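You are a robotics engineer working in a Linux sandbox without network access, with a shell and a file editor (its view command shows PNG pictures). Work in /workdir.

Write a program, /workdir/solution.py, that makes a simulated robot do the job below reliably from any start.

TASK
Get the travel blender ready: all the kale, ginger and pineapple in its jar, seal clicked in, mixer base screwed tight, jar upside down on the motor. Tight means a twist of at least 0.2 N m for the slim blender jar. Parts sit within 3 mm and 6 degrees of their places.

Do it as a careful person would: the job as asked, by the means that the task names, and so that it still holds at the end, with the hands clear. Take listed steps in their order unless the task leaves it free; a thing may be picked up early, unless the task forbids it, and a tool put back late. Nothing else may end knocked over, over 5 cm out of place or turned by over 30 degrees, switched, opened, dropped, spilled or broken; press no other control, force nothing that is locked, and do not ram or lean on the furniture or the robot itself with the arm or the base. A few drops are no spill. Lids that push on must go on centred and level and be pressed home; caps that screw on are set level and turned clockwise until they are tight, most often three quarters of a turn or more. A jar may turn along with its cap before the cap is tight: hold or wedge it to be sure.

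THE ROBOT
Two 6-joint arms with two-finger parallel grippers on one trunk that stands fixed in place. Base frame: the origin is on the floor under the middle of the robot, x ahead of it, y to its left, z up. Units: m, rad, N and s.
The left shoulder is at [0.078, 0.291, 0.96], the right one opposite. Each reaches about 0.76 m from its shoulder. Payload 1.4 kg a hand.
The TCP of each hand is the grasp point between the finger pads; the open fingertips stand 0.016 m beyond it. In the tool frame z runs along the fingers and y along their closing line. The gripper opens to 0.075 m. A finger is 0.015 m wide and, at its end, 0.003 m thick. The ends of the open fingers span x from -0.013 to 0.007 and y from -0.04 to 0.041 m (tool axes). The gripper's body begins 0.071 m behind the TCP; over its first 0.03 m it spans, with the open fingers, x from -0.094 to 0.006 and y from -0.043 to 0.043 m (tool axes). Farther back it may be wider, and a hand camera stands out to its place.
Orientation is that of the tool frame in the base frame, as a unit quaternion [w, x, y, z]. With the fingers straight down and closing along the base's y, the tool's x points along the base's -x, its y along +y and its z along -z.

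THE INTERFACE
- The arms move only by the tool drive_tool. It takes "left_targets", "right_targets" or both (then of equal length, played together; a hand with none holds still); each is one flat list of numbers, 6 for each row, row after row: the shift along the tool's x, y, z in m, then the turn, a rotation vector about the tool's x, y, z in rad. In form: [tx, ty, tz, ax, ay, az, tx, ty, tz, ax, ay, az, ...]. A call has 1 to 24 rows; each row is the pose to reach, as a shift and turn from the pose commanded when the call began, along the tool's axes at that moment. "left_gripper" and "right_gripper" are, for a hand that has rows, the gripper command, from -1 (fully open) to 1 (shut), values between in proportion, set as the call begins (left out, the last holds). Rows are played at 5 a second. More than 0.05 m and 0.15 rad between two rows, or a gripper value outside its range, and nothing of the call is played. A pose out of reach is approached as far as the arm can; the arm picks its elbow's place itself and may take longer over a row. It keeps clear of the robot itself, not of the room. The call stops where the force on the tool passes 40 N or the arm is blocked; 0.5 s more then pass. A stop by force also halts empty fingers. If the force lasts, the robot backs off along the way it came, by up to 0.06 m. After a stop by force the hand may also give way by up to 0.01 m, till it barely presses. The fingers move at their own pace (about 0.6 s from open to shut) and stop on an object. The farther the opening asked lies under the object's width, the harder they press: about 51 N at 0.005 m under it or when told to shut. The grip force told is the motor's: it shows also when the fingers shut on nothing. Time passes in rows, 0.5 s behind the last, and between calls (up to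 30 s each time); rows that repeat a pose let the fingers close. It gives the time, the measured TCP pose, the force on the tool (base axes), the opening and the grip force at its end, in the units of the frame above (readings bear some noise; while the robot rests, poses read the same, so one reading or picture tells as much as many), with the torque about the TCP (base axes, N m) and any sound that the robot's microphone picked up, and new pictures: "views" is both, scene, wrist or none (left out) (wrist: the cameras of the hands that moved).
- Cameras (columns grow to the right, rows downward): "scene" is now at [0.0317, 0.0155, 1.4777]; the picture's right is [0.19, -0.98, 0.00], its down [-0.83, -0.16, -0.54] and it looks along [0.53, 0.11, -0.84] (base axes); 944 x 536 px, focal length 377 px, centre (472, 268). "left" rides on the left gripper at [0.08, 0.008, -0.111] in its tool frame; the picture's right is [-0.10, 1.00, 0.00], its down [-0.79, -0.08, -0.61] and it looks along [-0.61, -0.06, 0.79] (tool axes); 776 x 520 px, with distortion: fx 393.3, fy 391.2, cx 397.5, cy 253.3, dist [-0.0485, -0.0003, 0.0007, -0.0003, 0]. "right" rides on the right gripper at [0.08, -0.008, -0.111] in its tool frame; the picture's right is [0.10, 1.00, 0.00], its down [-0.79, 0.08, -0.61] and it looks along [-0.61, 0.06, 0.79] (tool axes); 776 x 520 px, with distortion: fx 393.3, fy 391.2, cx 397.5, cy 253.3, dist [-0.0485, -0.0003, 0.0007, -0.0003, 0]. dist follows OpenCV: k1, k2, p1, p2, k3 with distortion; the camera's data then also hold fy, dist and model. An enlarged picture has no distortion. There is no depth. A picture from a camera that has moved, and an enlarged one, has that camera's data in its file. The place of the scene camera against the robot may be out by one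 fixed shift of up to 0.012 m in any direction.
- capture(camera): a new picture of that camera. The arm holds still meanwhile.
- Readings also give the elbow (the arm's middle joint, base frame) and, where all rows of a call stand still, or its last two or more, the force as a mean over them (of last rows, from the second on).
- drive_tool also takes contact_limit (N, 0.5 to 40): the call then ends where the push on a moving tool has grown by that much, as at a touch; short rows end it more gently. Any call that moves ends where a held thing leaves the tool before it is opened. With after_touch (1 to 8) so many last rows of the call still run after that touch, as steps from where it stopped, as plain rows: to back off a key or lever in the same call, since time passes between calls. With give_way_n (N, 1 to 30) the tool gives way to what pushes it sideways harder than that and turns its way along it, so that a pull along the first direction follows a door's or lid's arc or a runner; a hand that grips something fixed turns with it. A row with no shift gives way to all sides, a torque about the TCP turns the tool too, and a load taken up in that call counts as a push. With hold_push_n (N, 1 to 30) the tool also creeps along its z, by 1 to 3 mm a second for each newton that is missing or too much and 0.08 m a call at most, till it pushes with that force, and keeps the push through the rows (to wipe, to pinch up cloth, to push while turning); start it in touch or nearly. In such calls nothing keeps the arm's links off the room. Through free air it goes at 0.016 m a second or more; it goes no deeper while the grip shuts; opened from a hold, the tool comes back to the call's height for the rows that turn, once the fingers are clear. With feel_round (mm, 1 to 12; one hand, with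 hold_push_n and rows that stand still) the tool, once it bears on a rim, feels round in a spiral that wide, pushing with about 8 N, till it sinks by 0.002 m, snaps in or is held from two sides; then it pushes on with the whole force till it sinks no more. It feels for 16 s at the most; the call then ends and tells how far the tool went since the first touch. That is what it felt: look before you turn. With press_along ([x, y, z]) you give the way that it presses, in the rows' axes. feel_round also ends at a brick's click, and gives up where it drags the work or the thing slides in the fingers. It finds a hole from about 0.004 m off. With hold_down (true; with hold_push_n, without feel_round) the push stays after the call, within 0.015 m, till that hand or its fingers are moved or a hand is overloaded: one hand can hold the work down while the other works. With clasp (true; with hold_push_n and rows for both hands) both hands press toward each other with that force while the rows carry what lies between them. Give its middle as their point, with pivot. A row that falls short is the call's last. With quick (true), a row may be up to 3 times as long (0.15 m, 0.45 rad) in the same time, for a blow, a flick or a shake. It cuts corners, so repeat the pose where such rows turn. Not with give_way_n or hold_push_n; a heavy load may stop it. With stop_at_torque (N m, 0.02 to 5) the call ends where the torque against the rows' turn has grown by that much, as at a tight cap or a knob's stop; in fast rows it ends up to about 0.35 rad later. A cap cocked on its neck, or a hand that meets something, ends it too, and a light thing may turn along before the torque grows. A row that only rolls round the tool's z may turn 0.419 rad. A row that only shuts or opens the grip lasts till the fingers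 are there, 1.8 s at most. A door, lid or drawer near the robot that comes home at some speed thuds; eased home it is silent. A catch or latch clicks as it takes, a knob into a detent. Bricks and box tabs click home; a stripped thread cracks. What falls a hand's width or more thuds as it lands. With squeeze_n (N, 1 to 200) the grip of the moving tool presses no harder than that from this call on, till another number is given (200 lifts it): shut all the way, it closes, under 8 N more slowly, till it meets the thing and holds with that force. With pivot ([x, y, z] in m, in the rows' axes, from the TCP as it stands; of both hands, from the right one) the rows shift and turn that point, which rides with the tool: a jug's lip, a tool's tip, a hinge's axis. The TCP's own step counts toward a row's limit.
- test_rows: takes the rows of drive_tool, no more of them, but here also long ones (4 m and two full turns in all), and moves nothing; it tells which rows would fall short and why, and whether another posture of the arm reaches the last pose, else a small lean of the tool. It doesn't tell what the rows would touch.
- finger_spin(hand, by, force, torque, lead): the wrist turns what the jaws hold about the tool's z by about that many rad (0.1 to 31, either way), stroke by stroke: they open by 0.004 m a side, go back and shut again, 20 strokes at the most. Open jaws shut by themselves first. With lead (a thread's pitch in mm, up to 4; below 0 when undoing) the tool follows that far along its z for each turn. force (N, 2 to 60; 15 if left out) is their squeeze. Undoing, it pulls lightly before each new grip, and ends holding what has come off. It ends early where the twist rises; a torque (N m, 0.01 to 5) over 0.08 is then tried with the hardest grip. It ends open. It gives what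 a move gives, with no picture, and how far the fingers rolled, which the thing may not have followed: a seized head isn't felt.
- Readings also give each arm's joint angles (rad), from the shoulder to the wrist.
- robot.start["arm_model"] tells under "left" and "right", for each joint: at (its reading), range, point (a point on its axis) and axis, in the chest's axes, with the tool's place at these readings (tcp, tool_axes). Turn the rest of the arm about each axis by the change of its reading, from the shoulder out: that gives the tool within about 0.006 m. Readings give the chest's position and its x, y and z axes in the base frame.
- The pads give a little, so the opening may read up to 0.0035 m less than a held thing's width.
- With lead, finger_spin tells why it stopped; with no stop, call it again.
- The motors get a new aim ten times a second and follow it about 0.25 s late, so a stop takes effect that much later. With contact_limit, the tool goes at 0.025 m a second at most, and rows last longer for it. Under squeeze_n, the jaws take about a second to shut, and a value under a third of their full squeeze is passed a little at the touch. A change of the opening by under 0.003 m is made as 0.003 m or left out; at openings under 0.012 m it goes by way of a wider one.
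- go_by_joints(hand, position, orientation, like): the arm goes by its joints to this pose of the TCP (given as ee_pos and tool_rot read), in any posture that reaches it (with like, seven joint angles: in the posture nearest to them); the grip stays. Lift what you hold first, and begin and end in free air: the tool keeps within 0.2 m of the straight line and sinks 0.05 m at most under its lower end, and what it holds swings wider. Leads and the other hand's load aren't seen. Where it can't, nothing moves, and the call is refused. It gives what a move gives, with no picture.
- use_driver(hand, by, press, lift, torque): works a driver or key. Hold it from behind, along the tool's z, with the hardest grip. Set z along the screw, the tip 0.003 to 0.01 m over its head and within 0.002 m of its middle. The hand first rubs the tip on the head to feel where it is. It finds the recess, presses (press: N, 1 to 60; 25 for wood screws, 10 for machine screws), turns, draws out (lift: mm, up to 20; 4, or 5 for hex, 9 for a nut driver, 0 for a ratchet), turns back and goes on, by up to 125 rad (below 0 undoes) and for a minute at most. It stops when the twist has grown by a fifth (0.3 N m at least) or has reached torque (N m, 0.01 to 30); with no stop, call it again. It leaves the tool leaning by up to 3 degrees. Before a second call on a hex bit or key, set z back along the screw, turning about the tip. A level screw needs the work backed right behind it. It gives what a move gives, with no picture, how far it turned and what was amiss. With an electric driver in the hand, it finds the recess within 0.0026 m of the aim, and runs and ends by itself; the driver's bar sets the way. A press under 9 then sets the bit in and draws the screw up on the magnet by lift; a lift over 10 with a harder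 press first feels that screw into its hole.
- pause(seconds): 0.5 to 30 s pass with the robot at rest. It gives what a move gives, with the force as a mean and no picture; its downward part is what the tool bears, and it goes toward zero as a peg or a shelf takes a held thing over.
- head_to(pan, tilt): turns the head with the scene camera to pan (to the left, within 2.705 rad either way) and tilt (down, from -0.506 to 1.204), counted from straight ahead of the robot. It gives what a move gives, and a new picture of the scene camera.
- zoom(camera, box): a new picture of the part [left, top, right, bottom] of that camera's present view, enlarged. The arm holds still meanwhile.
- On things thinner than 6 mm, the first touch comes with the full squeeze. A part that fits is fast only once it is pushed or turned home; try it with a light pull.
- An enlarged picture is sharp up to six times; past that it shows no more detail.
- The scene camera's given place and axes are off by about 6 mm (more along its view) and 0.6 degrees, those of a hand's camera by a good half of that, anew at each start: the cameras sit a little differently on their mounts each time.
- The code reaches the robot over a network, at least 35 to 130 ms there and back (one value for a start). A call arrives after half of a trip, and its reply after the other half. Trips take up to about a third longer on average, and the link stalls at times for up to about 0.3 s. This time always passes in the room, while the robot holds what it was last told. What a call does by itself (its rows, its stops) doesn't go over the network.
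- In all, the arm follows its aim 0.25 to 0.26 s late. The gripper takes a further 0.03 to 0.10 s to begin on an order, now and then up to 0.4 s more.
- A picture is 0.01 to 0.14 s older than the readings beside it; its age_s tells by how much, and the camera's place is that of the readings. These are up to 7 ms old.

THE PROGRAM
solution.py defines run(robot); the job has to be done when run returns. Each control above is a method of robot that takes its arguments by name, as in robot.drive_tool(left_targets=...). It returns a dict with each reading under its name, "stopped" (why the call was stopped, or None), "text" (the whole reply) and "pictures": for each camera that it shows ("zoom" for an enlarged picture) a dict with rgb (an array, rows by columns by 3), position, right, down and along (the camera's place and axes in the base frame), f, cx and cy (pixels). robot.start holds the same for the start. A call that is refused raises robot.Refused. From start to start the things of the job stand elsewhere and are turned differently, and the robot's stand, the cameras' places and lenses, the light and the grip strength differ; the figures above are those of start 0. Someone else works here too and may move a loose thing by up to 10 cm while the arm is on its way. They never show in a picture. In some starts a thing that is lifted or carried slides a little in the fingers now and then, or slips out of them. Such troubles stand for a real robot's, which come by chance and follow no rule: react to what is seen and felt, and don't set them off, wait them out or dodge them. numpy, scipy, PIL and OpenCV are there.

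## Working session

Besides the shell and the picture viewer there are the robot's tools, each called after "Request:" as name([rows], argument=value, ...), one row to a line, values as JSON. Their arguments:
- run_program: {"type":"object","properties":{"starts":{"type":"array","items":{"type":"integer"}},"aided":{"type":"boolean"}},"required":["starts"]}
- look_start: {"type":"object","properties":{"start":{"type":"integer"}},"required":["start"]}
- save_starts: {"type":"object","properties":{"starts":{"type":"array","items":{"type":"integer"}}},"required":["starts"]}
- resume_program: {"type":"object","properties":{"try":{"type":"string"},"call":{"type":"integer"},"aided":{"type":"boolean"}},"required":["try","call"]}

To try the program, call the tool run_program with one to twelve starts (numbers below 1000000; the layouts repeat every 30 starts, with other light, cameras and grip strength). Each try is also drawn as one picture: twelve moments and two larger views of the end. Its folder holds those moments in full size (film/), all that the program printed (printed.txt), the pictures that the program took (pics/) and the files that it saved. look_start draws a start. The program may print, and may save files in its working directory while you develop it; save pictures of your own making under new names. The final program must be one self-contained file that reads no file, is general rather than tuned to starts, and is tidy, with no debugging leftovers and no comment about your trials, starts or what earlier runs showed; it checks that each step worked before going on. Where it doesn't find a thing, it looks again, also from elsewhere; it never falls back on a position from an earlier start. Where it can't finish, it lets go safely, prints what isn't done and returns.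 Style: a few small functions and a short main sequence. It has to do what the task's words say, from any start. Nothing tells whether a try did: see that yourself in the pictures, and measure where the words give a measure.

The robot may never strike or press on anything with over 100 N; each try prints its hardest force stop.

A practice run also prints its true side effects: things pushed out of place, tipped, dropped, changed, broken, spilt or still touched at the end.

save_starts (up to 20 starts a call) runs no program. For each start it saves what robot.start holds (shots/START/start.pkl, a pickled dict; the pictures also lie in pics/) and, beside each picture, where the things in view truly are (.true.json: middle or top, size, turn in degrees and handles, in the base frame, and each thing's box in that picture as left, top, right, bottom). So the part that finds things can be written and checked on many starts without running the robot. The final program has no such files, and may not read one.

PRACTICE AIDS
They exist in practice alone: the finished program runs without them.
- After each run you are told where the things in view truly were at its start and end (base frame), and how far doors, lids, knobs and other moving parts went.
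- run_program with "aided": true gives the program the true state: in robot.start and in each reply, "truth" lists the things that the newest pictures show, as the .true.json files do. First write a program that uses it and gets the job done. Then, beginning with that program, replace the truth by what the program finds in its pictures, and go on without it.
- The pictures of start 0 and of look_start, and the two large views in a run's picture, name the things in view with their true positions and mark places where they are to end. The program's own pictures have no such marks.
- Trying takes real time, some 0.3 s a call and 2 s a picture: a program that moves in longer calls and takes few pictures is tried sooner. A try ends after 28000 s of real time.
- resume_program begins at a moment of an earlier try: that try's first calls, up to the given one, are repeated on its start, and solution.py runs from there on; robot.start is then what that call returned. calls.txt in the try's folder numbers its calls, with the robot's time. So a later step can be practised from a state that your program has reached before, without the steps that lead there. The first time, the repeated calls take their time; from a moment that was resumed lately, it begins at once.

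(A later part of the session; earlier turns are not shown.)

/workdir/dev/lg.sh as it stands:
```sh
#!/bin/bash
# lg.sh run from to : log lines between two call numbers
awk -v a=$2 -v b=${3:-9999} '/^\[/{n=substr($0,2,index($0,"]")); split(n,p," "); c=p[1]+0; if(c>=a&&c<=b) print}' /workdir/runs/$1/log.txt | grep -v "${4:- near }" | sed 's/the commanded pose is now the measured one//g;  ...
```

Request:
run_program(starts=[139,140,141,142,143,144,145,146,147,148,149], aided=true)

```text
start 139: the program ran to its end; ended at 680 s after 445 calls; force stops 0; side effects: none; picture: runs/037_start139/film.png
truly, at the start (base frame, m): small mixer base middle [0.513, -0.102, 0.758], turned 22.0 degrees; pineapple cube middle [0.518, 0.229, 0.752], turned -88.0 degrees; pineapple cube middle [0.382, 0.12, 0.764], turned -52.0 degrees; pineapple cube middle [0.411, -0.087, 0.752], turned 11.0 degrees; ginger nub middle [0.34, 0.301, 0.751], turned -166.0 degrees; kale wad middle [0.35, 0.016, 0.752], turned 134.0 degrees; kale wad middle [0.443, -0.025, 0.752], turned 174.0 degrees; kale wad middle [0.569, 0.155, 0.752], turned -18.0 degrees; seal ring middle [0.67, -0.234, 0.757], turned -28.0 degrees; slim blender jar middle [0.712, -0.068, 0.817], turned 155.0 degrees; small chopping board middle [0.41, 0.148, 0.746], turned -45.0 degrees; green mailer right inner wall middle [0.165, 0.311, 0.741], turned to 0.0 degrees (shut 90.0, open 0.0); ginger shot pack middle [0.315, 0.407, 0.758], turned 43.0 degrees; travel blender motor middle [0.619, 0.067, 0.791], turned -45.0 degrees; green mailer right back ear middle [0.176, 0.406, 0.741], turned to 0.0 degrees (shut 90.0, open 0.0); green mailer right lid wing middle [0.221, 0.47, 0.741], turned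 to 0.0 degrees (shut 90.0, open 0.0)
truly, at the end (base frame, m): small mixer base middle [0.62, 0.067, 0.84], turned 84.0 degrees; pineapple cube middle [0.621, 0.058, 0.882], turned 158.0 degrees; pineapple cube middle [0.628, 0.065, 0.938], turned -148.0 degrees; pineapple cube middle [0.61, 0.074, 0.911], turned 68.0 degrees; ginger nub middle [0.614, 0.082, 0.938], turned 4.0 degrees; kale wad middle [0.63, 0.058, 0.914], turned -125.0 degrees; kale wad middle [0.63, 0.075, 0.894], turned -48.0 degrees; kale wad middle [0.627, 0.074, 0.866], turned 71.0 degrees; seal ring middle [0.62, 0.067, 0.842], turned -56.0 degrees; slim blender jar middle [0.62, 0.067, 0.922], turned 1.0 degrees
truly, parts that move: green mailer right inner wall turns from 90 (shut) to 0 (open) degrees: 0 at the start, 0 to 0 on the way, 0 at the end; green mailer right back ear turns from 90 (shut) to 0 (open) degrees: 0 at the start, 0 to 0 on the way, 0 at the end; green mailer right lid wing turns from 90 (shut) to 0 (open) degrees: 0 at the start, 0 to 0 on the way, 0 at the end; green mailer back wall turns from 90 (shut) to 0 (open) degrees: -0 at the start, -0 to -0 on the way, -0 at the end; green mailer right wall top turns from 90 (shut) to 0 (open) degrees: 0 at the start, 0 to 0 on the way, 0 at the end
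cpu 91 rss 345 MB

start 140: the program ran to its end; ended at 717 s after 496 calls; force stops 0; side effects: none; picture: runs/037_start140/film.png
truly, at the start (base frame, m): small mixer base middle [0.703, -0.267, 0.758], turned 24.0 degrees; pineapple cube middle [0.323, -0.047, 0.752], turned 144.0 degrees; pineapple cube middle [0.44, -0.041, 0.752], turned 160.0 degrees; pineapple cube middle [0.45, 0.034, 0.752], turned 27.0 degrees; ginger nub middle [0.502, -0.113, 0.751], turned -52.0 degrees; kale wad middle [0.455, 0.25, 0.752], turned -110.0 degrees; kale wad middle [0.313, 0.221, 0.764], turned -52.0 degrees; kale wad middle [0.501, 0.193, 0.752], turned 109.0 degrees; seal ring middle [0.581, -0.222, 0.757], turned -54.0 degrees; slim blender jar middle [0.663, -0.048, 0.817], turned 157.0 degrees; small chopping board middle [0.311, 0.179, 0.746], turned -44.0 degrees; travel blender motor middle [0.548, 0.067, 0.791], turned -45.0 degrees; drying rest middle [0.581, -0.222, 0.747], turned -54.0 degrees; ginger shot pack middle [0.244, 0.407, 0.758], turned 43.0 degrees
truly, at the end (base frame, m): small mixer base middle [0.549, 0.066, 0.84], turned -169.0 degrees; pineapple cube middle [0.543, 0.075, 0.945], turned -140.0 degrees; pineapple cube middle [0.557, 0.074, 0.906], turned -102.0 degrees; pineapple cube middle [0.555, 0.074, 0.865], turned -42.0 degrees; ginger nub middle [0.549, 0.082, 0.885], turned 122.0 degrees; kale wad middle [0.551, 0.055, 0.89], turned 108.0 degrees; kale wad middle [0.554, 0.053, 0.948], turned -132.0 degrees; kale wad middle [0.562, 0.07, 0.928], turned 65.0 degrees; seal ring middle [0.549, 0.066, 0.842], turned -161.0 degrees; slim blender jar middle [0.549, 0.066, 0.924], turned -11.0 degrees
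truly, parts that move: green mailer lid turns from 90 (shut) to 0 (open) degrees: -0 at the start, -0 to -0 on the way, -0 at the end; green mailer tuck flap turns from 90 (shut) to 0 (open) degrees: 0 at the start, 0 to 0 on the way, 0 at the end; green mailer right inner wall turns from 90 (shut) to 0 (open) degrees: 0 at the start, 0 to 0 on the way, 0 at the end; green mailer right wall top turns from 90 (shut) to 0 (open) degrees: 0 at the start, 0 to 0 on the way, 0 at the end; green mailer right outer wall turns from 90 (shut) to 0 (open) degrees: 0 at the start, 0 to 0 on the way, 0 at the end; green mailer right back ear turns from 90 (shut) to 0 (open) degrees: 0 at the start, 0 to 0 on the way, 0 at the end; green mailer right lid wing turns from 90 (shut) to 0 (open) degrees: 0 at the start, 0 to 0 on the way, 0 at the end; green mailer right front ear turns from 90 (shut) to 0 (open) degrees: -0 at the start, -0 to -0 on the way, -0 at the end
  ! grasp call 53 the jar is not where it was seen
  ! close_on call 270 the fingers did not close on the ring
  ! lay_seal call 289 the right hand lost its hold
  ! press_seal call 301 the ring is not on the base
  ! close_on call 319 the right hand lost its hold
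cpu 127 rss 341 MB

start 141: the program ran to its end; ended at 670 s after 429 calls; force stops 0; side effects: none; picture: runs/037_start141/film.png
truly, at the start (base frame, m): small mixer base middle [0.495, -0.145, 0.758], turned -73.0 degrees; pineapple cube middle [0.369, -0.072, 0.752], turned 154.0 degrees; pineapple cube middle [0.406, 0.24, 0.752], turned 123.0 degrees; pineapple cube middle [0.561, 0.164, 0.752], turned -173.0 degrees; ginger nub middle [0.53, -0.049, 0.751], turned 47.0 degrees; kale wad middle [0.292, 0.317, 0.752], turned -45.0 degrees; kale wad middle [0.425, -0.002, 0.752], turned 177.0 degrees; kale wad middle [0.289, 0.002, 0.752], turned 12.0 degrees; seal ring middle [0.73, -0.124, 0.757], turned -20.0 degrees; slim blender jar middle [0.657, -0.007, 0.817], turned 105.0 degrees; small chopping board middle [0.339, 0.148, 0.746], turned -45.0 degrees; travel blender motor middle [0.548, 0.067, 0.791], turned -45.0 degrees; ginger shot pack middle [0.244, 0.407, 0.758], turned 43.0 degrees
truly, at the end (base frame, m): small mixer base middle [0.549, 0.067, 0.84], turned -112.0 degrees; pineapple cube middle [0.556, 0.078, 0.907], turned 55.0 degrees; pineapple cube middle [0.553, 0.08, 0.954], turned 160.0 degrees; pineapple cube middle [0.557, 0.063, 0.868], turned -136.0 degrees; ginger nub middle [0.541, 0.079, 0.862], turned -172.0 degrees; kale wad middle [0.544, 0.054, 0.892], turned 0.0 degrees; kale wad middle [0.546, 0.081, 0.885], turned 106.0 degrees; kale wad middle [0.553, 0.08, 0.931], turned -100.0 degrees; seal ring middle [0.549, 0.067, 0.842], turned -38.0 degrees; slim blender jar middle [0.549, 0.067, 0.922], turned 61.0 degrees
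truly, parts that move: green mailer lid turns from 90 (shut) to 0 (open) degrees: -0 at the start, -0 to -0 on the way, -0 at the end; green mailer tuck flap turns from 90 (shut) to 0 (open) degrees: 0 at the start, 0 to 0 on the way, 0 at the end; green mailer right inner wall turns from 90 (shut) to 0 (open) degrees: 0 at the start, 0 to 0 on the way, 0 at the end; green mailer right back ear turns from 90 (shut) to 0 (open) degrees: 0 at the start, 0 to 0 on the way, 0 at the end; green mailer right wall top turns from 90 (shut) to 0 (open) degrees: 0 at the start, 0 to 0 on the way, 0 at the end; green mailer right outer wall turns from 90 (shut) to 0 (open) degrees: 0 at the start, 0 to 0 on the way, 0 at the end; green mailer right lid wing turns from 90 (shut) to 0 (open) degrees: 0 at the start, 0 to 0 on the way, 0 at the end
  ! grasp call 53 the jar is not where it was seen
  ! grasp call 63 the jar is not where it was seen
  ! grasp call 73 the jar is not where it was seen
cpu 120 rss 341 MB

start 142: the program ran to its end; ended at 815 s after 551 calls; force stops 0; side effects: none; picture: runs/037_start142/film.png
truly, at the start (base frame, m): small mixer base middle [0.371, -0.23, 0.758], turned 64.0 degrees; pineapple cube middle [0.279, 0.018, 0.752], turned -50.0 degrees; pineapple cube middle [0.519, 0.093, 0.752], turned 91.0 degrees; pineapple cube middle [0.497, 0.008, 0.752], turned -43.0 degrees; ginger nub middle [0.329, -0.045, 0.751], turned -70.0 degrees; kale wad middle [0.536, 0.172, 0.752], turned 56.0 degrees; kale wad middle [0.482, 0.269, 0.752], turned -11.0 degrees; kale wad middle [0.354, -0.147, 0.752], turned -8.0 degrees; seal ring middle [0.441, -0.398, 0.757], turned -56.0 degrees; slim blender jar middle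 [0.52, -0.229, 0.817], turned 65.0 degrees; green mailer right front ear middle [0.261, 0.463, 0.741], turned to -0.0 degrees (shut 90.0, open 0.0); green mailer right wall top middle [0.336, 0.43, 0.741], turned to 0.0 degrees (shut 90.0, open 0.0); green mailer right outer wall middle [0.336, 0.457, 0.741], turned to 0.0 degrees (shut 90.0, open 0.0); green mailer right inner wall middle [0.336, 0.403, 0.741], turned to 0.0 degrees (shut 90.0, open 0.0); green mailer right back ear middle [0.411, 0.463, 0.741], turned to 0.0 degrees (shut 90.0, open 0.0); green mailer front wall middle [0.26, 0.57, 0.741], turned to 0.0 degrees (shut 90.0, open 0.0)
truly, at the end (base frame, m): small mixer base middle [0.484, -0.091, 0.84], turned 37.0 degrees; pineapple cube middle [0.472, -0.086, 0.928], turned -22.0 degrees; pineapple cube middle [0.493, -0.101, 0.888], turned -49.0 degrees; pineapple cube middle [0.488, -0.1, 0.865], turned 106.0 degrees; ginger nub middle [0.497, -0.081, 0.942], turned 118.0 degrees; kale wad middle [0.491, -0.104, 0.911], turned -154.0 degrees; kale wad middle [0.491, -0.102, 0.934], turned 70.0 degrees; kale wad middle [0.491, -0.102, 0.957], turned -168.0 degrees; seal ring middle [0.484, -0.091, 0.842], turned -117.0 degrees; slim blender jar middle [0.484, -0.091, 0.922], turned -125.0 degrees
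truly, parts that move: green mailer right front ear turns from 90 (shut) to 0 (open) degrees: -0 at the start, -0 to -0 on the way, -0 at the end; green mailer right wall top turns from 90 (shut) to 0 (open) degrees: 0 at the start, 0 to 0 on the way, 0 at the end; green mailer right outer wall turns from 90 (shut) to 0 (open) degrees: 0 at the start, 0 to 0 on the way, 0 at the end; green mailer right inner wall turns from 90 (shut) to 0 (open) degrees: 0 at the start, 0 to 0 on the way, 0 at the end; green mailer right back ear turns from 90 (shut) to 0 (open) degrees: 0 at the start, 0 to 0 on the way, 0 at the end; green mailer front wall turns from 90 (shut) to 0 (open) degrees: 0 at the start, 0 to 0 on the way, 0 at the end; green mailer right lid wing turns from 90 (shut) to 0 (open) degrees: 0 at the start, 0 to 0 on the way, 0 at the end
  ! grasp call 53 the jar is not where it was seen
  ! grasp call 63 the jar is not where it was seen
  ! close_on call 267 the fingers did not close on the ring
  ! close_on call 291 the fingers did not close on the ring
  ! close_on call 313 the fingers did not close on the ring
  ! close_on call 331 the fingers did not close on the ring
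  ! close_on call 352 the fingers did not close on the ring
  ! close_on call 370 the fingers did not close on the ring
cpu 145 rss 387 MB

start 143: the program ran to its end; ended at 650 s after 428 calls; force stops 0; side effects: none; picture: runs/037_start143/film.png
truly, at the start (base frame, m): small mixer base middle [0.474, -0.094, 0.758], turned -157.0 degrees; pineapple cube middle [0.472, 0.092, 0.752], turned -92.0 degrees; pineapple cube middle [0.354, -0.014, 0.752], turned 161.0 degrees; pineapple cube middle [0.284, 0.056, 0.752], turned 123.0 degrees; ginger nub middle [0.39, -0.062, 0.751], turned 145.0 degrees; kale wad middle [0.262, 0.152, 0.752], turned -68.0 degrees; kale wad middle [0.408, 0.063, 0.752], turned 135.0 degrees; kale wad middle [0.432, 0.292, 0.752], turned 53.0 degrees; seal ring middle [0.565, 0.045, 0.757], turned -61.0 degrees; slim blender jar middle [0.656, 0.124, 0.817], turned 158.0 degrees; small chopping board middle [0.304, 0.255, 0.746], turned -45.0 degrees; travel blender motor middle [0.513, 0.173, 0.791], turned -45.0 degrees; drying rest middle [0.565, 0.045, 0.747], turned -61.0 degrees; ginger shot pack middle [0.209, 0.513, 0.758], turned 43.0 degrees
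truly, at the end (base frame, m): small mixer base middle [0.512, 0.174, 0.84], turned 37.0 degrees; pineapple cube middle [0.511, 0.184, 0.864], turned -7.0 degrees; pineapple cube middle [0.519, 0.179, 0.901], turned -5.0 degrees; pineapple cube middle [0.522, 0.168, 0.943], turned 146.0 degrees; ginger nub middle [0.527, 0.181, 0.924], turned -8.0 degrees; kale wad middle [0.503, 0.184, 0.945], turned 44.0 degrees; kale wad middle [0.499, 0.177, 0.884], turned -97.0 degrees; kale wad middle [0.501, 0.184, 0.92], turned 165.0 degrees; seal ring middle [0.512, 0.174, 0.842], turned 68.0 degrees; slim blender jar middle [0.512, 0.174, 0.922], turned 33.0 degrees
truly, parts that move: green mailer right back ear turns from 90 (shut) to 0 (open) degrees: 0 at the start, 0 to 0 on the way, 0 at the end; green mailer right lid wing turns from 90 (shut) to 0 (open) degrees: 0 at the start, 0 to 0 on the way, 0 at the end; green mailer right inner wall turns from 90 (shut) to 0 (open) degrees: 0 at the start, 0 to 0 on the way, 0 at the end
  ! grasp call 53 the jar is not where it was seen
  ! grasp call 63 the jar is not where it was seen
  ! close_on call 250 the fingers did not close on the ring
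cpu 119 rss 341 MB

start 144: the program ran to its end; ended at 1111 s after 545 calls; force stops 0; side effects: none; picture: runs/037_start144/film.png
truly, at the start (base frame, m): small mixer base middle [0.262, 0.022, 0.758], turned 51.0 degrees; pineapple cube middle [0.24, 0.177, 0.764], turned -66.0 degrees; pineapple cube middle [0.503, -0.04, 0.752], turned -50.0 degrees; pineapple cube middle [0.632, 0.054, 0.752], turned 77.0 degrees; ginger nub middle [0.253, 0.351, 0.751], turned -118.0 degrees; kale wad middle [0.218, 0.074, 0.752], turned -5.0 degrees; kale wad middle [0.407, -0.076, 0.752], turned -153.0 degrees; kale wad middle [0.445, 0.213, 0.752], turned 16.0 degrees; seal ring middle [0.545, -0.184, 0.757], turned -58.0 degrees; slim blender jar middle [0.569, -0.064, 0.817], turned 145.0 degrees; small chopping board middle [0.307, 0.16, 0.746], turned -45.0 degrees; travel blender motor middle [0.513, 0.103, 0.791], turned -45.0 degrees; ginger shot pack middle [0.209, 0.442, 0.758], turned 43.0 degrees
truly, at the end (base frame, m): small mixer base middle [0.245, 0.029, 0.758], turned 72.0 degrees; pineapple cube middle [0.361, 0.155, 0.82], turned 105.0 degrees; pineapple cube middle [0.344, 0.156, 0.837], turned 52.0 degrees; ginger nub middle [0.336, 0.147, 0.767], turned 128.0 degrees; kale wad middle [0.34, 0.149, 0.806], turned -4.0 degrees; kale wad middle [0.361, 0.14, 0.794], turned -139.0 degrees; seal ring middle [0.249, 0.001, 0.766], turned 166.0 degrees; slim blender jar middle [0.352, 0.151, 0.829], turned 92.0 degrees
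truly, parts that move: green mailer right lid wing turns from 90 (shut) to 0 (open) degrees: 0 at the start, 0 to 0 on the way, 0 at the end; green mailer lid turns from 90 (shut) to 0 (open) degrees: -0 at the start, -0 to -0 on the way, -0 at the end; green mailer back wall turns from 90 (shut) to 0 (open) degrees: -0 at the start, -0 to -0 on the way, -0 at the end; green mailer tuck flap turns from 90 (shut) to 0 (open) degrees: 0 at the start, 0 to 0 on the way, 0 at the end; green mailer right back ear turns from 90 (shut) to 0 (open) degrees: 0 at the start, 0 to 0 on the way, 0 at the end; green mailer right inner wall turns from 90 (shut) to 0 (open) degrees: 0 at the start, 0 to 0 on the way, 0 at the end
  ! close_on call 239 the fingers did not close on the ring
  ! lay_seal call 265 the right hand lost its hold
  ! fit_seal call 312 the seal did not click
  ! press_seal call 323 the ring is not on the base
  ! survey call 379 the ring was not found
  ! survey call 434 the ring was not found
  ! survey call 489 the ring was not found
  ! survey call 544 the ring was not found
Not done: clicking the seal in, screwing the base tight, setting the jar on the motor.
cpu 186 rss 385 MB

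start 145: the program ran to its end; ended at 666 s after 436 calls; force stops 0; side effects: none; picture: runs/037_start145/film.png
truly, at the start (base frame, m): small mixer base middle [0.466, -0.006, 0.758], turned 136.0 degrees; pineapple cube middle [0.284, 0.091, 0.752], turned -166.0 degrees; pineapple cube middle [0.501, 0.26, 0.752], turned -68.0 degrees; pineapple cube middle [0.256, 0.39, 0.752], turned 99.0 degrees; ginger nub middle [0.366, -0.012, 0.751], turned 1.0 degrees; kale wad middle [0.432, 0.334, 0.752], turned -162.0 degrees; kale wad middle [0.374, 0.354, 0.752], turned 82.0 degrees; kale wad middle [0.438, 0.102, 0.752], turned 70.0 degrees; seal ring middle [0.675, -0.069, 0.757], turned -77.0 degrees; slim blender jar middle [0.61, 0.058, 0.817], turned 139.0 degrees; small chopping board middle [0.339, 0.219, 0.746], turned -45.0 degrees; travel blender motor middle [0.548, 0.138, 0.791], turned -45.0 degrees; ginger shot pack middle [0.244, 0.477, 0.758], turned 43.0 degrees; leaflet middle [0.669, 0.322, 0.873], turned -54.0 degrees
truly, at the end (base frame, m): small mixer base middle [0.547, 0.138, 0.84], turned 39.0 degrees; pineapple cube middle [0.552, 0.149, 0.929], turned 62.0 degrees; pineapple cube middle [0.551, 0.147, 0.868], turned 157.0 degrees; pineapple cube middle [0.551, 0.148, 0.953], turned 78.0 degrees; ginger nub middle [0.556, 0.151, 0.894], turned -146.0 degrees; kale wad middle [0.558, 0.131, 0.9], turned -177.0 degrees; kale wad middle [0.536, 0.144, 0.909], turned 55.0 degrees; kale wad middle [0.533, 0.136, 0.885], turned -175.0 degrees; seal ring middle [0.547, 0.138, 0.842], turned 18.0 degrees; slim blender jar middle [0.547, 0.138, 0.922], turned 75.0 degrees
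truly, parts that move: green mailer right lid wing turns from 90 (shut) to 0 (open) degrees: 0 at the start, 0 to 0 on the way, 0 at the end; green mailer lid turns from 90 (shut) to 0 (open) degrees: -0 at the start, -0 to -0 on the way, -0 at the end; green mailer back wall turns from 90 (shut) to 0 (open) degrees: -0 at the start, -0 to -0 on the way, -0 at the end; green mailer tuck flap turns from 90 (shut) to 0 (open) degrees: 0 at the start, 0 to 0 on the way, 0 at the end; green mailer right inner wall turns from 90 (shut) to 0 (open) degrees: 0 at the start, 0 to 0 on the way, 0 at the end; green mailer right wall top turns from 90 (shut) to 0 (open) degrees: 0 at the start, 0 to 0 on the way, 0 at the end; green mailer right outer wall turns from 90 (shut) to 0 (open) degrees: 0 at the start, 0 to 0 on the way, 0 at the end; green mailer right back ear turns from 90 (shut) to 0 (open) degrees: 0 at the start, 0 to 0 on the way, 0 at the end
  ! grasp call 53 the jar is not where it was seen
cpu 102 rss 343 MB

start 146: the program ran to its end; ended at 1681 s after 785 calls; force stops 0; side effects: none; picture: runs/037_start146/film.png
truly, at the start (base frame, m): small mixer base middle [0.692, 0.146, 0.758], turned 64.0 degrees; pineapple cube middle [0.305, 0.065, 0.752], turned 24.0 degrees; pineapple cube middle [0.35, -0.023, 0.752], turned 44.0 degrees; pineapple cube middle [0.4, -0.072, 0.752], turned 151.0 degrees; ginger nub middle [0.22, 0.175, 0.751], turned -63.0 degrees; kale wad middle [0.419, 0.086, 0.752], turned -33.0 degrees; kale wad middle [0.424, 0.304, 0.752], turned -117.0 degrees; kale wad middle [0.223, 0.394, 0.752], turned -126.0 degrees; seal ring middle [0.64, -0.069, 0.757], turned -46.0 degrees; slim blender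 jar middle [0.575, 0.047, 0.817], turned 114.0 degrees; small chopping board middle [0.304, 0.255, 0.746], turned -45.0 degrees; travel blender motor middle [0.513, 0.173, 0.791], turned -45.0 degrees; ginger shot pack middle [0.209, 0.513, 0.758], turned 43.0 degrees; green mailer right back ear middle [0.07, 0.512, 0.741], turned to 0.0 degrees (shut 90.0, open 0.0); green mailer right lid wing middle [0.115, 0.576, 0.741], turned to 0.0 degrees (shut 90.0, open 0.0); drying rest middle [0.64, -0.069, 0.747], turned -46.0 degrees
truly, at the end (base frame, m): small mixer base middle [0.28, 0.114, 0.77], turned 43.0 degrees; pineapple cube middle [0.195, 0.199, 0.757], turned 44.0 degrees; pineapple cube middle [0.212, 0.183, 0.756], turned -136.0 degrees; pineapple cube middle [0.228, 0.166, 0.758], turned 41.0 degrees; ginger nub middle [0.239, 0.146, 0.757], turned -63.0 degrees; kale wad middle [0.263, 0.136, 0.758], turned 11.0 degrees; kale wad middle [0.207, 0.213, 0.775], turned 126.0 degrees; slim blender jar middle [0.225, 0.174, 0.77], turned 43.0 degrees
truly, parts that move: green mailer right back ear turns from 90 (shut) to 0 (open) degrees: 0 at the start, 0 to 0 on the way, 0 at the end; green mailer right lid wing turns from 90 (shut) to 0 (open) degrees: 0 at the start, 0 to 0 on the way, 0 at the end; green mailer back wall turns from 90 (shut) to 0 (open) degrees: -0 at the start, -0 to -0 on the way, -0 at the end; green mailer lid turns from 90 (shut) to 0 (open) degrees: -0 at the start, -0 to -0 on the way, -0 at the end; green mailer right inner wall turns from 90 (shut) to 0 (open) degrees: 0 at the start, 0 to 0 on the way, 0 at the end
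  ! put_in call 196 the left hand lost its hold
  ! close_on call 426 the left arm was stopped: stopped in row 2 (left hand): the arm was blocked; the commanded pose is now the measured one
  ! set_down call 432 the right arm was stopped: stopped in row 2 (right hand): the arm was blocked; the commanded pose is now the measured one
  ! survey call 494 the blender was not found
  ! survey call 552 the blender was not found
  ! survey call 610 the blender was not found
  ! survey call 668 the blender was not found
  ! survey call 726 the blender was not found
  ! survey call 784 the blender was not found
Not done: setting the jar on the motor.
cpu 257 rss 337 MB

start 147: the program ran to its end; ended at 762 s after 476 calls; force stops 0; side effects: none; picture: runs/037_start147/film.png
truly, at the start (base frame, m): small mixer base middle [0.364, 0.007, 0.758], turned 2.0 degrees; pineapple cube middle [0.382, 0.342, 0.752], turned 92.0 degrees; pineapple cube middle [0.446, -0.021, 0.752], turned 48.0 degrees; pineapple cube middle [0.502, -0.116, 0.752], turned -16.0 degrees; ginger nub middle [0.499, 0.05, 0.751], turned 86.0 degrees; kale wad middle [0.265, 0.387, 0.752], turned -41.0 degrees; kale wad middle [0.483, 0.301, 0.752], turned 7.0 degrees; kale wad middle [0.389, 0.226, 0.764], turned -65.0 degrees; seal ring middle [0.602, -0.177, 0.757], turned -62.0 degrees; slim blender jar middle [0.68, 0.052, 0.817], turned 114.0 degrees; small chopping board middle [0.339, 0.219, 0.746], turned -45.0 degrees; travel blender motor middle [0.548, 0.138, 0.791], turned -45.0 degrees; ginger shot pack middle [0.244, 0.477, 0.758], turned 43.0 degrees; drying rest middle [0.602, -0.177, 0.747], turned -62.0 degrees
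truly, at the end (base frame, m): small mixer base middle [0.547, 0.138, 0.981], turned 85.0 degrees; pineapple cube middle [0.537, 0.137, 0.851], turned 46.0 degrees; pineapple cube middle [0.539, 0.147, 0.909], turned 164.0 degrees; pineapple cube middle [0.545, 0.148, 0.887], turned -179.0 degrees; ginger nub middle [0.551, 0.153, 0.932], turned 160.0 degrees; kale wad middle [0.556, 0.149, 0.837], turned 122.0 degrees; kale wad middle [0.544, 0.124, 0.879], turned 170.0 degrees; kale wad middle [0.56, 0.141, 0.862], turned -24.0 degrees; slim blender jar middle [0.547, 0.138, 0.899], turned -164.0 degrees
truly, parts that move: green mailer right lid wing turns from 90 (shut) to 0 (open) degrees: 0 at the start, 0 to 0 on the way, 0 at the end; green mailer back wall turns from 90 (shut) to 0 (open) degrees: -0 at the start, -0 to -0 on the way, -0 at the end; green mailer lid turns from 90 (shut) to 0 (open) degrees: -0 at the start, -0 to -0 on the way, -0 at the end; green mailer right inner wall turns from 90 (shut) to 0 (open) degrees: 0 at the start, 0 to 0 on the way, 0 at the end; green mailer tuck flap turns from 90 (shut) to 0 (open) degrees: 0 at the start, 0 to 0 on the way, 0 at the end; green mailer right back ear turns from 90 (shut) to 0 (open) degrees: 0 at the start, 0 to 0 on the way, 0 at the end; green mailer right wall top turns from 90 (shut) to 0 (open) degrees: 0 at the start, 0 to 0 on the way, 0 at the end; green mailer right outer wall turns from 90 (shut) to 0 (open) degrees: 0 at the start, 0 to 0 on the way, 0 at the end
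  ! close_on call 239 the fingers did not close on the ring
  ! seat call 417 the blender did not go home
cpu 105 rss 340 MB

start 148: the program ran to its end; ended at 1599 s after 1007 calls; force stops 0; side effects: none; picture: runs/037_start148/film.png
truly, at the start (base frame, m): small mixer base middle [0.515, -0.227, 0.758], turned -98.0 degrees; pineapple cube middle [0.25, 0.202, 0.764], turned -60.0 degrees; pineapple cube middle [0.426, 0.06, 0.752], turned 43.0 degrees; pineapple cube middle [0.49, 0.235, 0.752], turned -71.0 degrees; ginger nub middle [0.384, -0.006, 0.751], turned -126.0 degrees; kale wad middle [0.275, 0.273, 0.764], turned -34.0 degrees; kale wad middle [0.317, 0.234, 0.764], turned -47.0 degrees; kale wad middle [0.395, 0.282, 0.752], turned 46.0 degrees; seal ring middle [0.567, -0.136, 0.757], turned -56.0 degrees; slim blender jar middle [0.631, 0.02, 0.817], turned 138.0 degrees; small chopping board middle [0.319, 0.192, 0.746], turned -39.0 degrees; travel blender motor middle [0.513, 0.103, 0.791], turned -45.0 degrees; drying rest middle [0.567, -0.136, 0.747], turned -56.0 degrees; leaflet middle [0.627, 0.315, 0.873], turned -50.0 degrees; ginger shot pack middle [0.209, 0.442, 0.758], turned 43.0 degrees
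truly, at the end (base frame, m): small mixer base middle [0.515, -0.227, 0.758], turned -98.0 degrees; pineapple cube middle [0.41, -0.144, 0.756], turned -38.0 degrees; pineapple cube middle [0.422, -0.123, 0.801], turned 166.0 degrees; pineapple cube middle [0.49, 0.235, 0.752], turned -71.0 degrees; ginger nub middle [0.404, -0.142, 0.778], turned 126.0 degrees; kale wad middle [0.429, -0.144, 0.779], turned -137.0 degrees; kale wad middle [0.416, -0.121, 0.776], turned 60.0 degrees; seal ring middle [0.567, -0.136, 0.757], turned -56.0 degrees; slim blender jar middle [0.419, -0.134, 0.817], turned 135.0 degrees
truly, parts that move: green mailer right lid wing turns from 90 (shut) to 0 (open) degrees: 0 at the start, 0 to 0 on the way, 0 at the end; green mailer lid turns from 90 (shut) to 0 (open) degrees: -0 at the start, -0 to -0 on the way, -0 at the end; green mailer right inner wall turns from 90 (shut) to 0 (open) degrees: 0 at the start, 0 to 0 on the way, 0 at the end
  ! grasp call 187 the jar is not where it was seen
  ! grasp call 258 the jar is not where it was seen
  ! grasp call 432 the jar is not where it was seen
  ! grasp call 442 the jar is not where it was seen
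  ! grasp call 545 the jar is not where it was seen
  ! fill_jar call 858 food is left on the table
  ! grasp call 867 the jar is not where it was seen
  ! grasp call 1005 the jar is not where it was seen
Not done: filling the jar, clicking the seal in, screwing the base tight, setting the jar on the motor.
cpu 363 rss 370 MB

start 149: the program ran to its end; ended at 673 s after 467 calls; force stops 0; side effects: none; picture: runs/037_start149/film.png
truly, at the start (base frame, m): small mixer base middle [0.206, 0.079, 0.758], turned -164.0 degrees; pineapple cube middle [0.381, 0.308, 0.752], turned 75.0 degrees; pineapple cube middle [0.38, -0.064, 0.752], turned 9.0 degrees; pineapple cube middle [0.304, -0.041, 0.752], turned 110.0 degrees; ginger nub middle [0.421, -0.13, 0.751], turned -24.0 degrees; kale wad middle [0.244, 0.339, 0.752], turned 142.0 degrees; kale wad middle [0.441, 0.244, 0.752], turned 124.0 degrees; kale wad middle [0.408, 0.016, 0.752], turned -155.0 degrees; seal ring middle [0.622, -0.186, 0.757], turned -49.0 degrees; slim blender jar middle [0.646, -0.024, 0.817], turned 102.0 degrees; small chopping board middle [0.304, 0.184, 0.746], turned -45.0 degrees; travel blender motor middle [0.513, 0.103, 0.791], turned -45.0 degrees; ginger shot pack middle [0.209, 0.442, 0.758], turned 43.0 degrees; leaflet middle [0.595, 0.4, 0.873], turned -57.0 degrees
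truly, at the end (base frame, m): small mixer base middle [0.514, 0.103, 0.84], turned 103.0 degrees; pineapple cube middle [0.502, 0.102, 0.957], turned 99.0 degrees; pineapple cube middle [0.52, 0.114, 0.89], turned 66.0 degrees; pineapple cube middle [0.522, 0.111, 0.936], turned 49.0 degrees; ginger nub middle [0.523, 0.116, 0.912], turned 72.0 degrees; kale wad middle [0.526, 0.104, 0.959], turned 7.0 degrees; kale wad middle [0.504, 0.096, 0.907], turned 14.0 degrees; kale wad middle [0.516, 0.115, 0.867], turned 132.0 degrees; seal ring middle [0.514, 0.103, 0.842], turned 72.0 degrees; slim blender jar middle [0.514, 0.103, 0.922], turned 64.0 degrees
truly, parts that move: green mailer right lid wing turns from 90 (shut) to 0 (open) degrees: 0 at the start, 0 to 0 on the way, 0 at the end; green mailer lid turns from 90 (shut) to 0 (open) degrees: -0 at the start, -0 to -0 on the way, -0 at the end; green mailer tuck flap turns from 90 (shut) to 0 (open) degrees: 0 at the start, 0 to 0 on the way, 0 at the end; green mailer right inner wall turns from 90 (shut) to 0 (open) degrees: 0 at the start, 0 to 0 on the way, 0 at the end; green mailer right wall top turns from 90 (shut) to 0 (open) degrees: 0 at the start, 0 to 0 on the way, 0 at the end; green mailer right front ear turns from 90 (shut) to 0 (open) degrees: -0 at the start, -0 to -0 on the way, -0 at the end; green mailer right outer wall turns from 90 (shut) to 0 (open) degrees: 0 at the start, 0 to 0 on the way, 0 at the end
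  ! lay_seal call 259 the right hand lost its hold
  ! press_seal call 271 the ring is not on the base
cpu 108 rss 343 MB
```

```bash
cd /workdir/dev; for s in 140 141 142 143 145; do grep -E "fit jar" ../runs/037_start$s/log.txt | head -4| cut -c1-120; done; ./lg.sh 037_start140 255 345; grep -E "stroke|twist|seat" ../runs/037_start140/log.txt | cut -c1-150
```

```text
[ 53 102s]       fit jar 0.16 moved [ 0.   0.   0.   4.8 -2.7  0. ] err [ 2. -3.  1.]
[ 63 122s]       fit jar 0.21 moved [ 0.   0.   0.   1.1 -0.2  0. ] err [-2. -0.  1.]
[ 98 168s]    fit jar 0.30 moved [ 0.   0.   0.  -0.2  0.1  0. ] err [1. 0. 1.]
[122 199s]    fit jar 0.30 moved [ 0.   0.   0.   0.4 -2.   0. ] err [ 1. -1.  1.]
[ 53 103s]       fit jar 0.16 moved [ 0.   0.   0.   0.  -2.2  0. ] err [-2. -0.  1.]
[ 63 124s]       fit jar 0.14 moved [ 0.   0.   0.   8.1 -1.   0. ] err [6. 1. 1.]
[ 73 144s]       fit jar 0.13 moved [0.  0.  0.  2.  2.8 0. ] err [-1.  5.  1.]
[ 83 165s]       fit jar 0.26 moved [ 0.   0.   0.   0.3 -0.9  0. ] err [-2.  1.  1.]
[ 53 107s]       fit jar 0.20 moved [0.  0.  0.  1.7 1.5 0. ] err [1. 3. 1.]
[ 63 130s]       fit jar 0.18 moved [0.  0.  0.  1.1 1.4 0. ] err [-0.  3.  1.]
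[ 73 154s]       fit jar 0.22 moved [0.  0.  0.  0.6 0.5 0. ] err [-1.  2.  1.]
[109 203s]    fit jar 0.29 moved [ 0.   0.   0.   1.8 -1.1  0. ] err [ 1. -3.  1.]
[ 53 102s]       fit jar 0.18 moved [0.  0.  0.  0.9 0.7 0. ] err [-3. -0.  1.]
[ 63 121s]       fit jar 0.15 moved [0.  0.  0.  0.6 2.5 0. ] err [-3.  1.  1.]
[ 73 139s]       fit jar 0.23 moved [0.  0.  0.  0.4 0.5 0. ] err [-3. -1.  1.]
[110 195s]    fit jar 0.31 moved [0.  0.  0.  0.6 0.7 0. ] err [1. 1. 1.]
[ 53 102s]       fit jar 0.15 moved [0.  0.  0.  1.  2.3 0. ] err [-2.  2.  1.]
[ 63 122s]       fit jar 0.26 moved [0.  0.  0.  1.1 2.2 0. ] err [-2.  2.  1.]
[ 94 166s]    fit jar 0.31 moved [ 0.   0.   0.  -0.9  0.5  0. ] err [-1.  0.  1.]
[114 191s]    fit jar 0.30 moved [ 0.   0.   0.   1.4 -1.8  0. ] err [ 0. -2.  1.]
[259 383s] fit ring 0.82 moved [0. 0. 0. 0.4 0.1 0. ] err [-2. 1. 1.]
[259 383s] close_on right ring@[ 0.574 -0.223 0.755] T[ 0.55 -0.226 0.772] z[ 0.07 -0.24 -0.97] 
[270 394s] ! close_on call 270 the fingers did not close on the ring
[270 394s] Trying again, since the fingers did not close on the ring.
[270 394s] free_hands 
[272 400s] survey 
[277 400s] things rest@[ 0.573 -0.223 0.74 ] motor@[0.543 0.064 0.74 ] jar@[0.341 0.1 0.752] base@[ 0.382 -0.095 0.74 ] ring@[ 0.574 -0.223 0.755]
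[277 400s] fit_seal 
[277 400s] lay_seal 
[277 400s] plan move the ring 0.95
[277 400s] grasp right ring@[ 0.574 -0.223 0.755] T[ 0.56 -0.243 0.772] z[ 0.14 -0.07 -0.99] 
[280 408s] fit ring 0.84 moved [ 0. 0. 0. -0.1 0. 0. ] err [-3. 1. 1.]
[280 408s] close_on right ring@[ 0.574 -0.223 0.755] T[ 0.56 -0.243 0.772] z[ 0.14 -0.07 -0.99] 
[289 417s] [289] drive_tool {} -> stopped in row 2 (right hand): the held thing left the tool; 
[289 418s] ! lay_seal call 289 the right hand lost its hold
[289 418s] Trying again, since the right hand lost its hold.
[289 418s] free_hands 
[292 425s] survey 
[297 425s] things rest@[ 0.573 -0.223 0.74 ] motor@[0.543 0.064 0.74 ] jar@[0.341 0.1 0.752] base@[ 0.382 -0.095 0.74 ]
[297 425s] fit_seal 
[297 425s] press_seal 
[297 425s] plan press the seal in 1.00
[300 432s] fit base 0.82 moved [ 0. 0. 0. -0.7 -0.4 0. ] err [-0. -0. 1.]
[301 432s] ! press_seal call 301 the ring is not on the base
[301 432s] Trying again, since the ring is not on the base.
[301 432s] free_hands 
[303 441s] survey 
[308 441s] things rest@[ 0.573 -0.223 0.74 ] motor@[0.543 0.064 0.74 ] jar@[0.341 0.1 0.752] base@[ 0.382 -0.095 0.74 ] ring@[ 0.564 -0.219 0.755]
[308 441s] fit_seal 
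[308 441s] lay_seal 
[308 441s] plan move the ring 0.98
[308 441s] grasp right ring@[ 0.564 -0.219 0.755] T[ 0.541 -0.224 0.772] z[-0.01 0.12 -0.99] 
[311 449s] fit ring 0.87 moved [ 0. 0. 0. 1.4 -1. 0. ] err [-1. -0. 1.]
[311 449s] close_on right ring@[ 0.566 -0.22 0.755] T[ 0.542 -0.225 0.772] z[-0.01 0.12 -0.99] 
[319 457s] [319] drive_tool {'squeeze_n': 12, 'right_gripper': 1.0} -> stopped in row 1 (right hand): the held thing left the tool; 
[319 458s] ! close_on call 319 the right hand lost its hold
[319 458s] Trying again, since the right hand lost its hold.
[319 458s] free_hands 
[323 466s] survey 
[328 466s] things rest@[ 0.573 -0.223 0.74 ] motor@[0.543 0.064 0.74 ] jar@[0.341 0.1 0.752] base@[ 0.382 -0.095 0.74 ] ring@[ 0.573 -0.222 0.755]
[328 466s] fit_seal 
[328 466s] lay_seal 
[328 466s] plan move the ring 0.96
[328 466s] grasp right ring@[ 0.573 -0.222 0.755] T[ 0.551 -0.231 0.772] z[-0.05 0.23 -0.97] 
[331 474s] fit ring 0.87 moved [ 0. 0. 0. 0.5 -0.2 0. ] err [-1. 1. 1.]
[331 474s] close_on right ring@[ 0.574 -0.222 0.755] T[ 0.551 -0.231 0.772] z[-0.05 0.23 -0.97] 
[428 602s]   seat left T[0.341 0.1   0.921] z[ 0.  0. -1.] 
[431 608s]    seat {} [0.38  0.487 1.707]
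[432 612s]   stroke 1.5950616769386856 None
[439 626s]   stroke 1.4999568346325294 stopped in row 20 (left hand): the torque grew by the amount asked; the commanded pose is now the measured one
[440 627s]   twist [0.05, 0.01, 0.02] [-0.07, -0.03, -0.03]
[441 628s]   twist [0.04, 0.03, 0.08] [-0.01, -0.03, -0.05]
[442 629s]   twist [-0.06, 0.08, 0.03] [0.09, -0.06, -0.06]
[449 643s]   stroke 1.4620723226447596 stopped in row 20 (left hand): the torque grew by the amount asked; the commanded pose is now the measured one
[450 644s]   twist [-0.39, 0.01, 0.29] [0.44, -0.01, -0.3]
[451 645s]   twist [-0.7, 0.15, 0.66] [0.91, -0.21, -0.62]
[489 705s]   seat left T[0.542 0.065 0.979] z[ 0.49 -0.39 -0.78] 
[492 711s]    seat {} [ 3.813 -0.649 -0.964]
```

```bash
cd /workdir/dev; cat sheet.py; python3 sheet.py 240 0.11 037_start141:50-85:jar 037_start142:50-75:jar 037_start143:50-75:jar 037_start145:50-65:jar
```

```text
"""sheet.py run:from-to ... -> pics/a.png with the kept views (whole pictures or crops)"""
import sys; from views import *; import data
ims=[];labels=[]; size=int(sys.argv[1]); r=float(sys.argv[2])
for a in sys.argv[3:]:
    run,*rng=a.split(':'); rng=rng or ['0-9999']; want=rng[1:] ; lo,hi=map(int,(rng[0].split('-')*2)[:2])
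    for d in views(run):
        if lo<=d['n']<=hi and d['label']!='sight' and (not want or d['kind'] in want or d['label'] in want):
            v=view(d); dist=norm(d['T'][:3,3]-v.T[:3,3])
            ims.append(data.crop(v,d['kind'],d['T'],size,r=v.f[0]*r/dist if r else None)); labels.append('%s %d %s'%(d['run'][9:],d['n'],d['label']))
data.save('a',ims,min(len(ims),1600//size),labels); print(len(ims))
24
```

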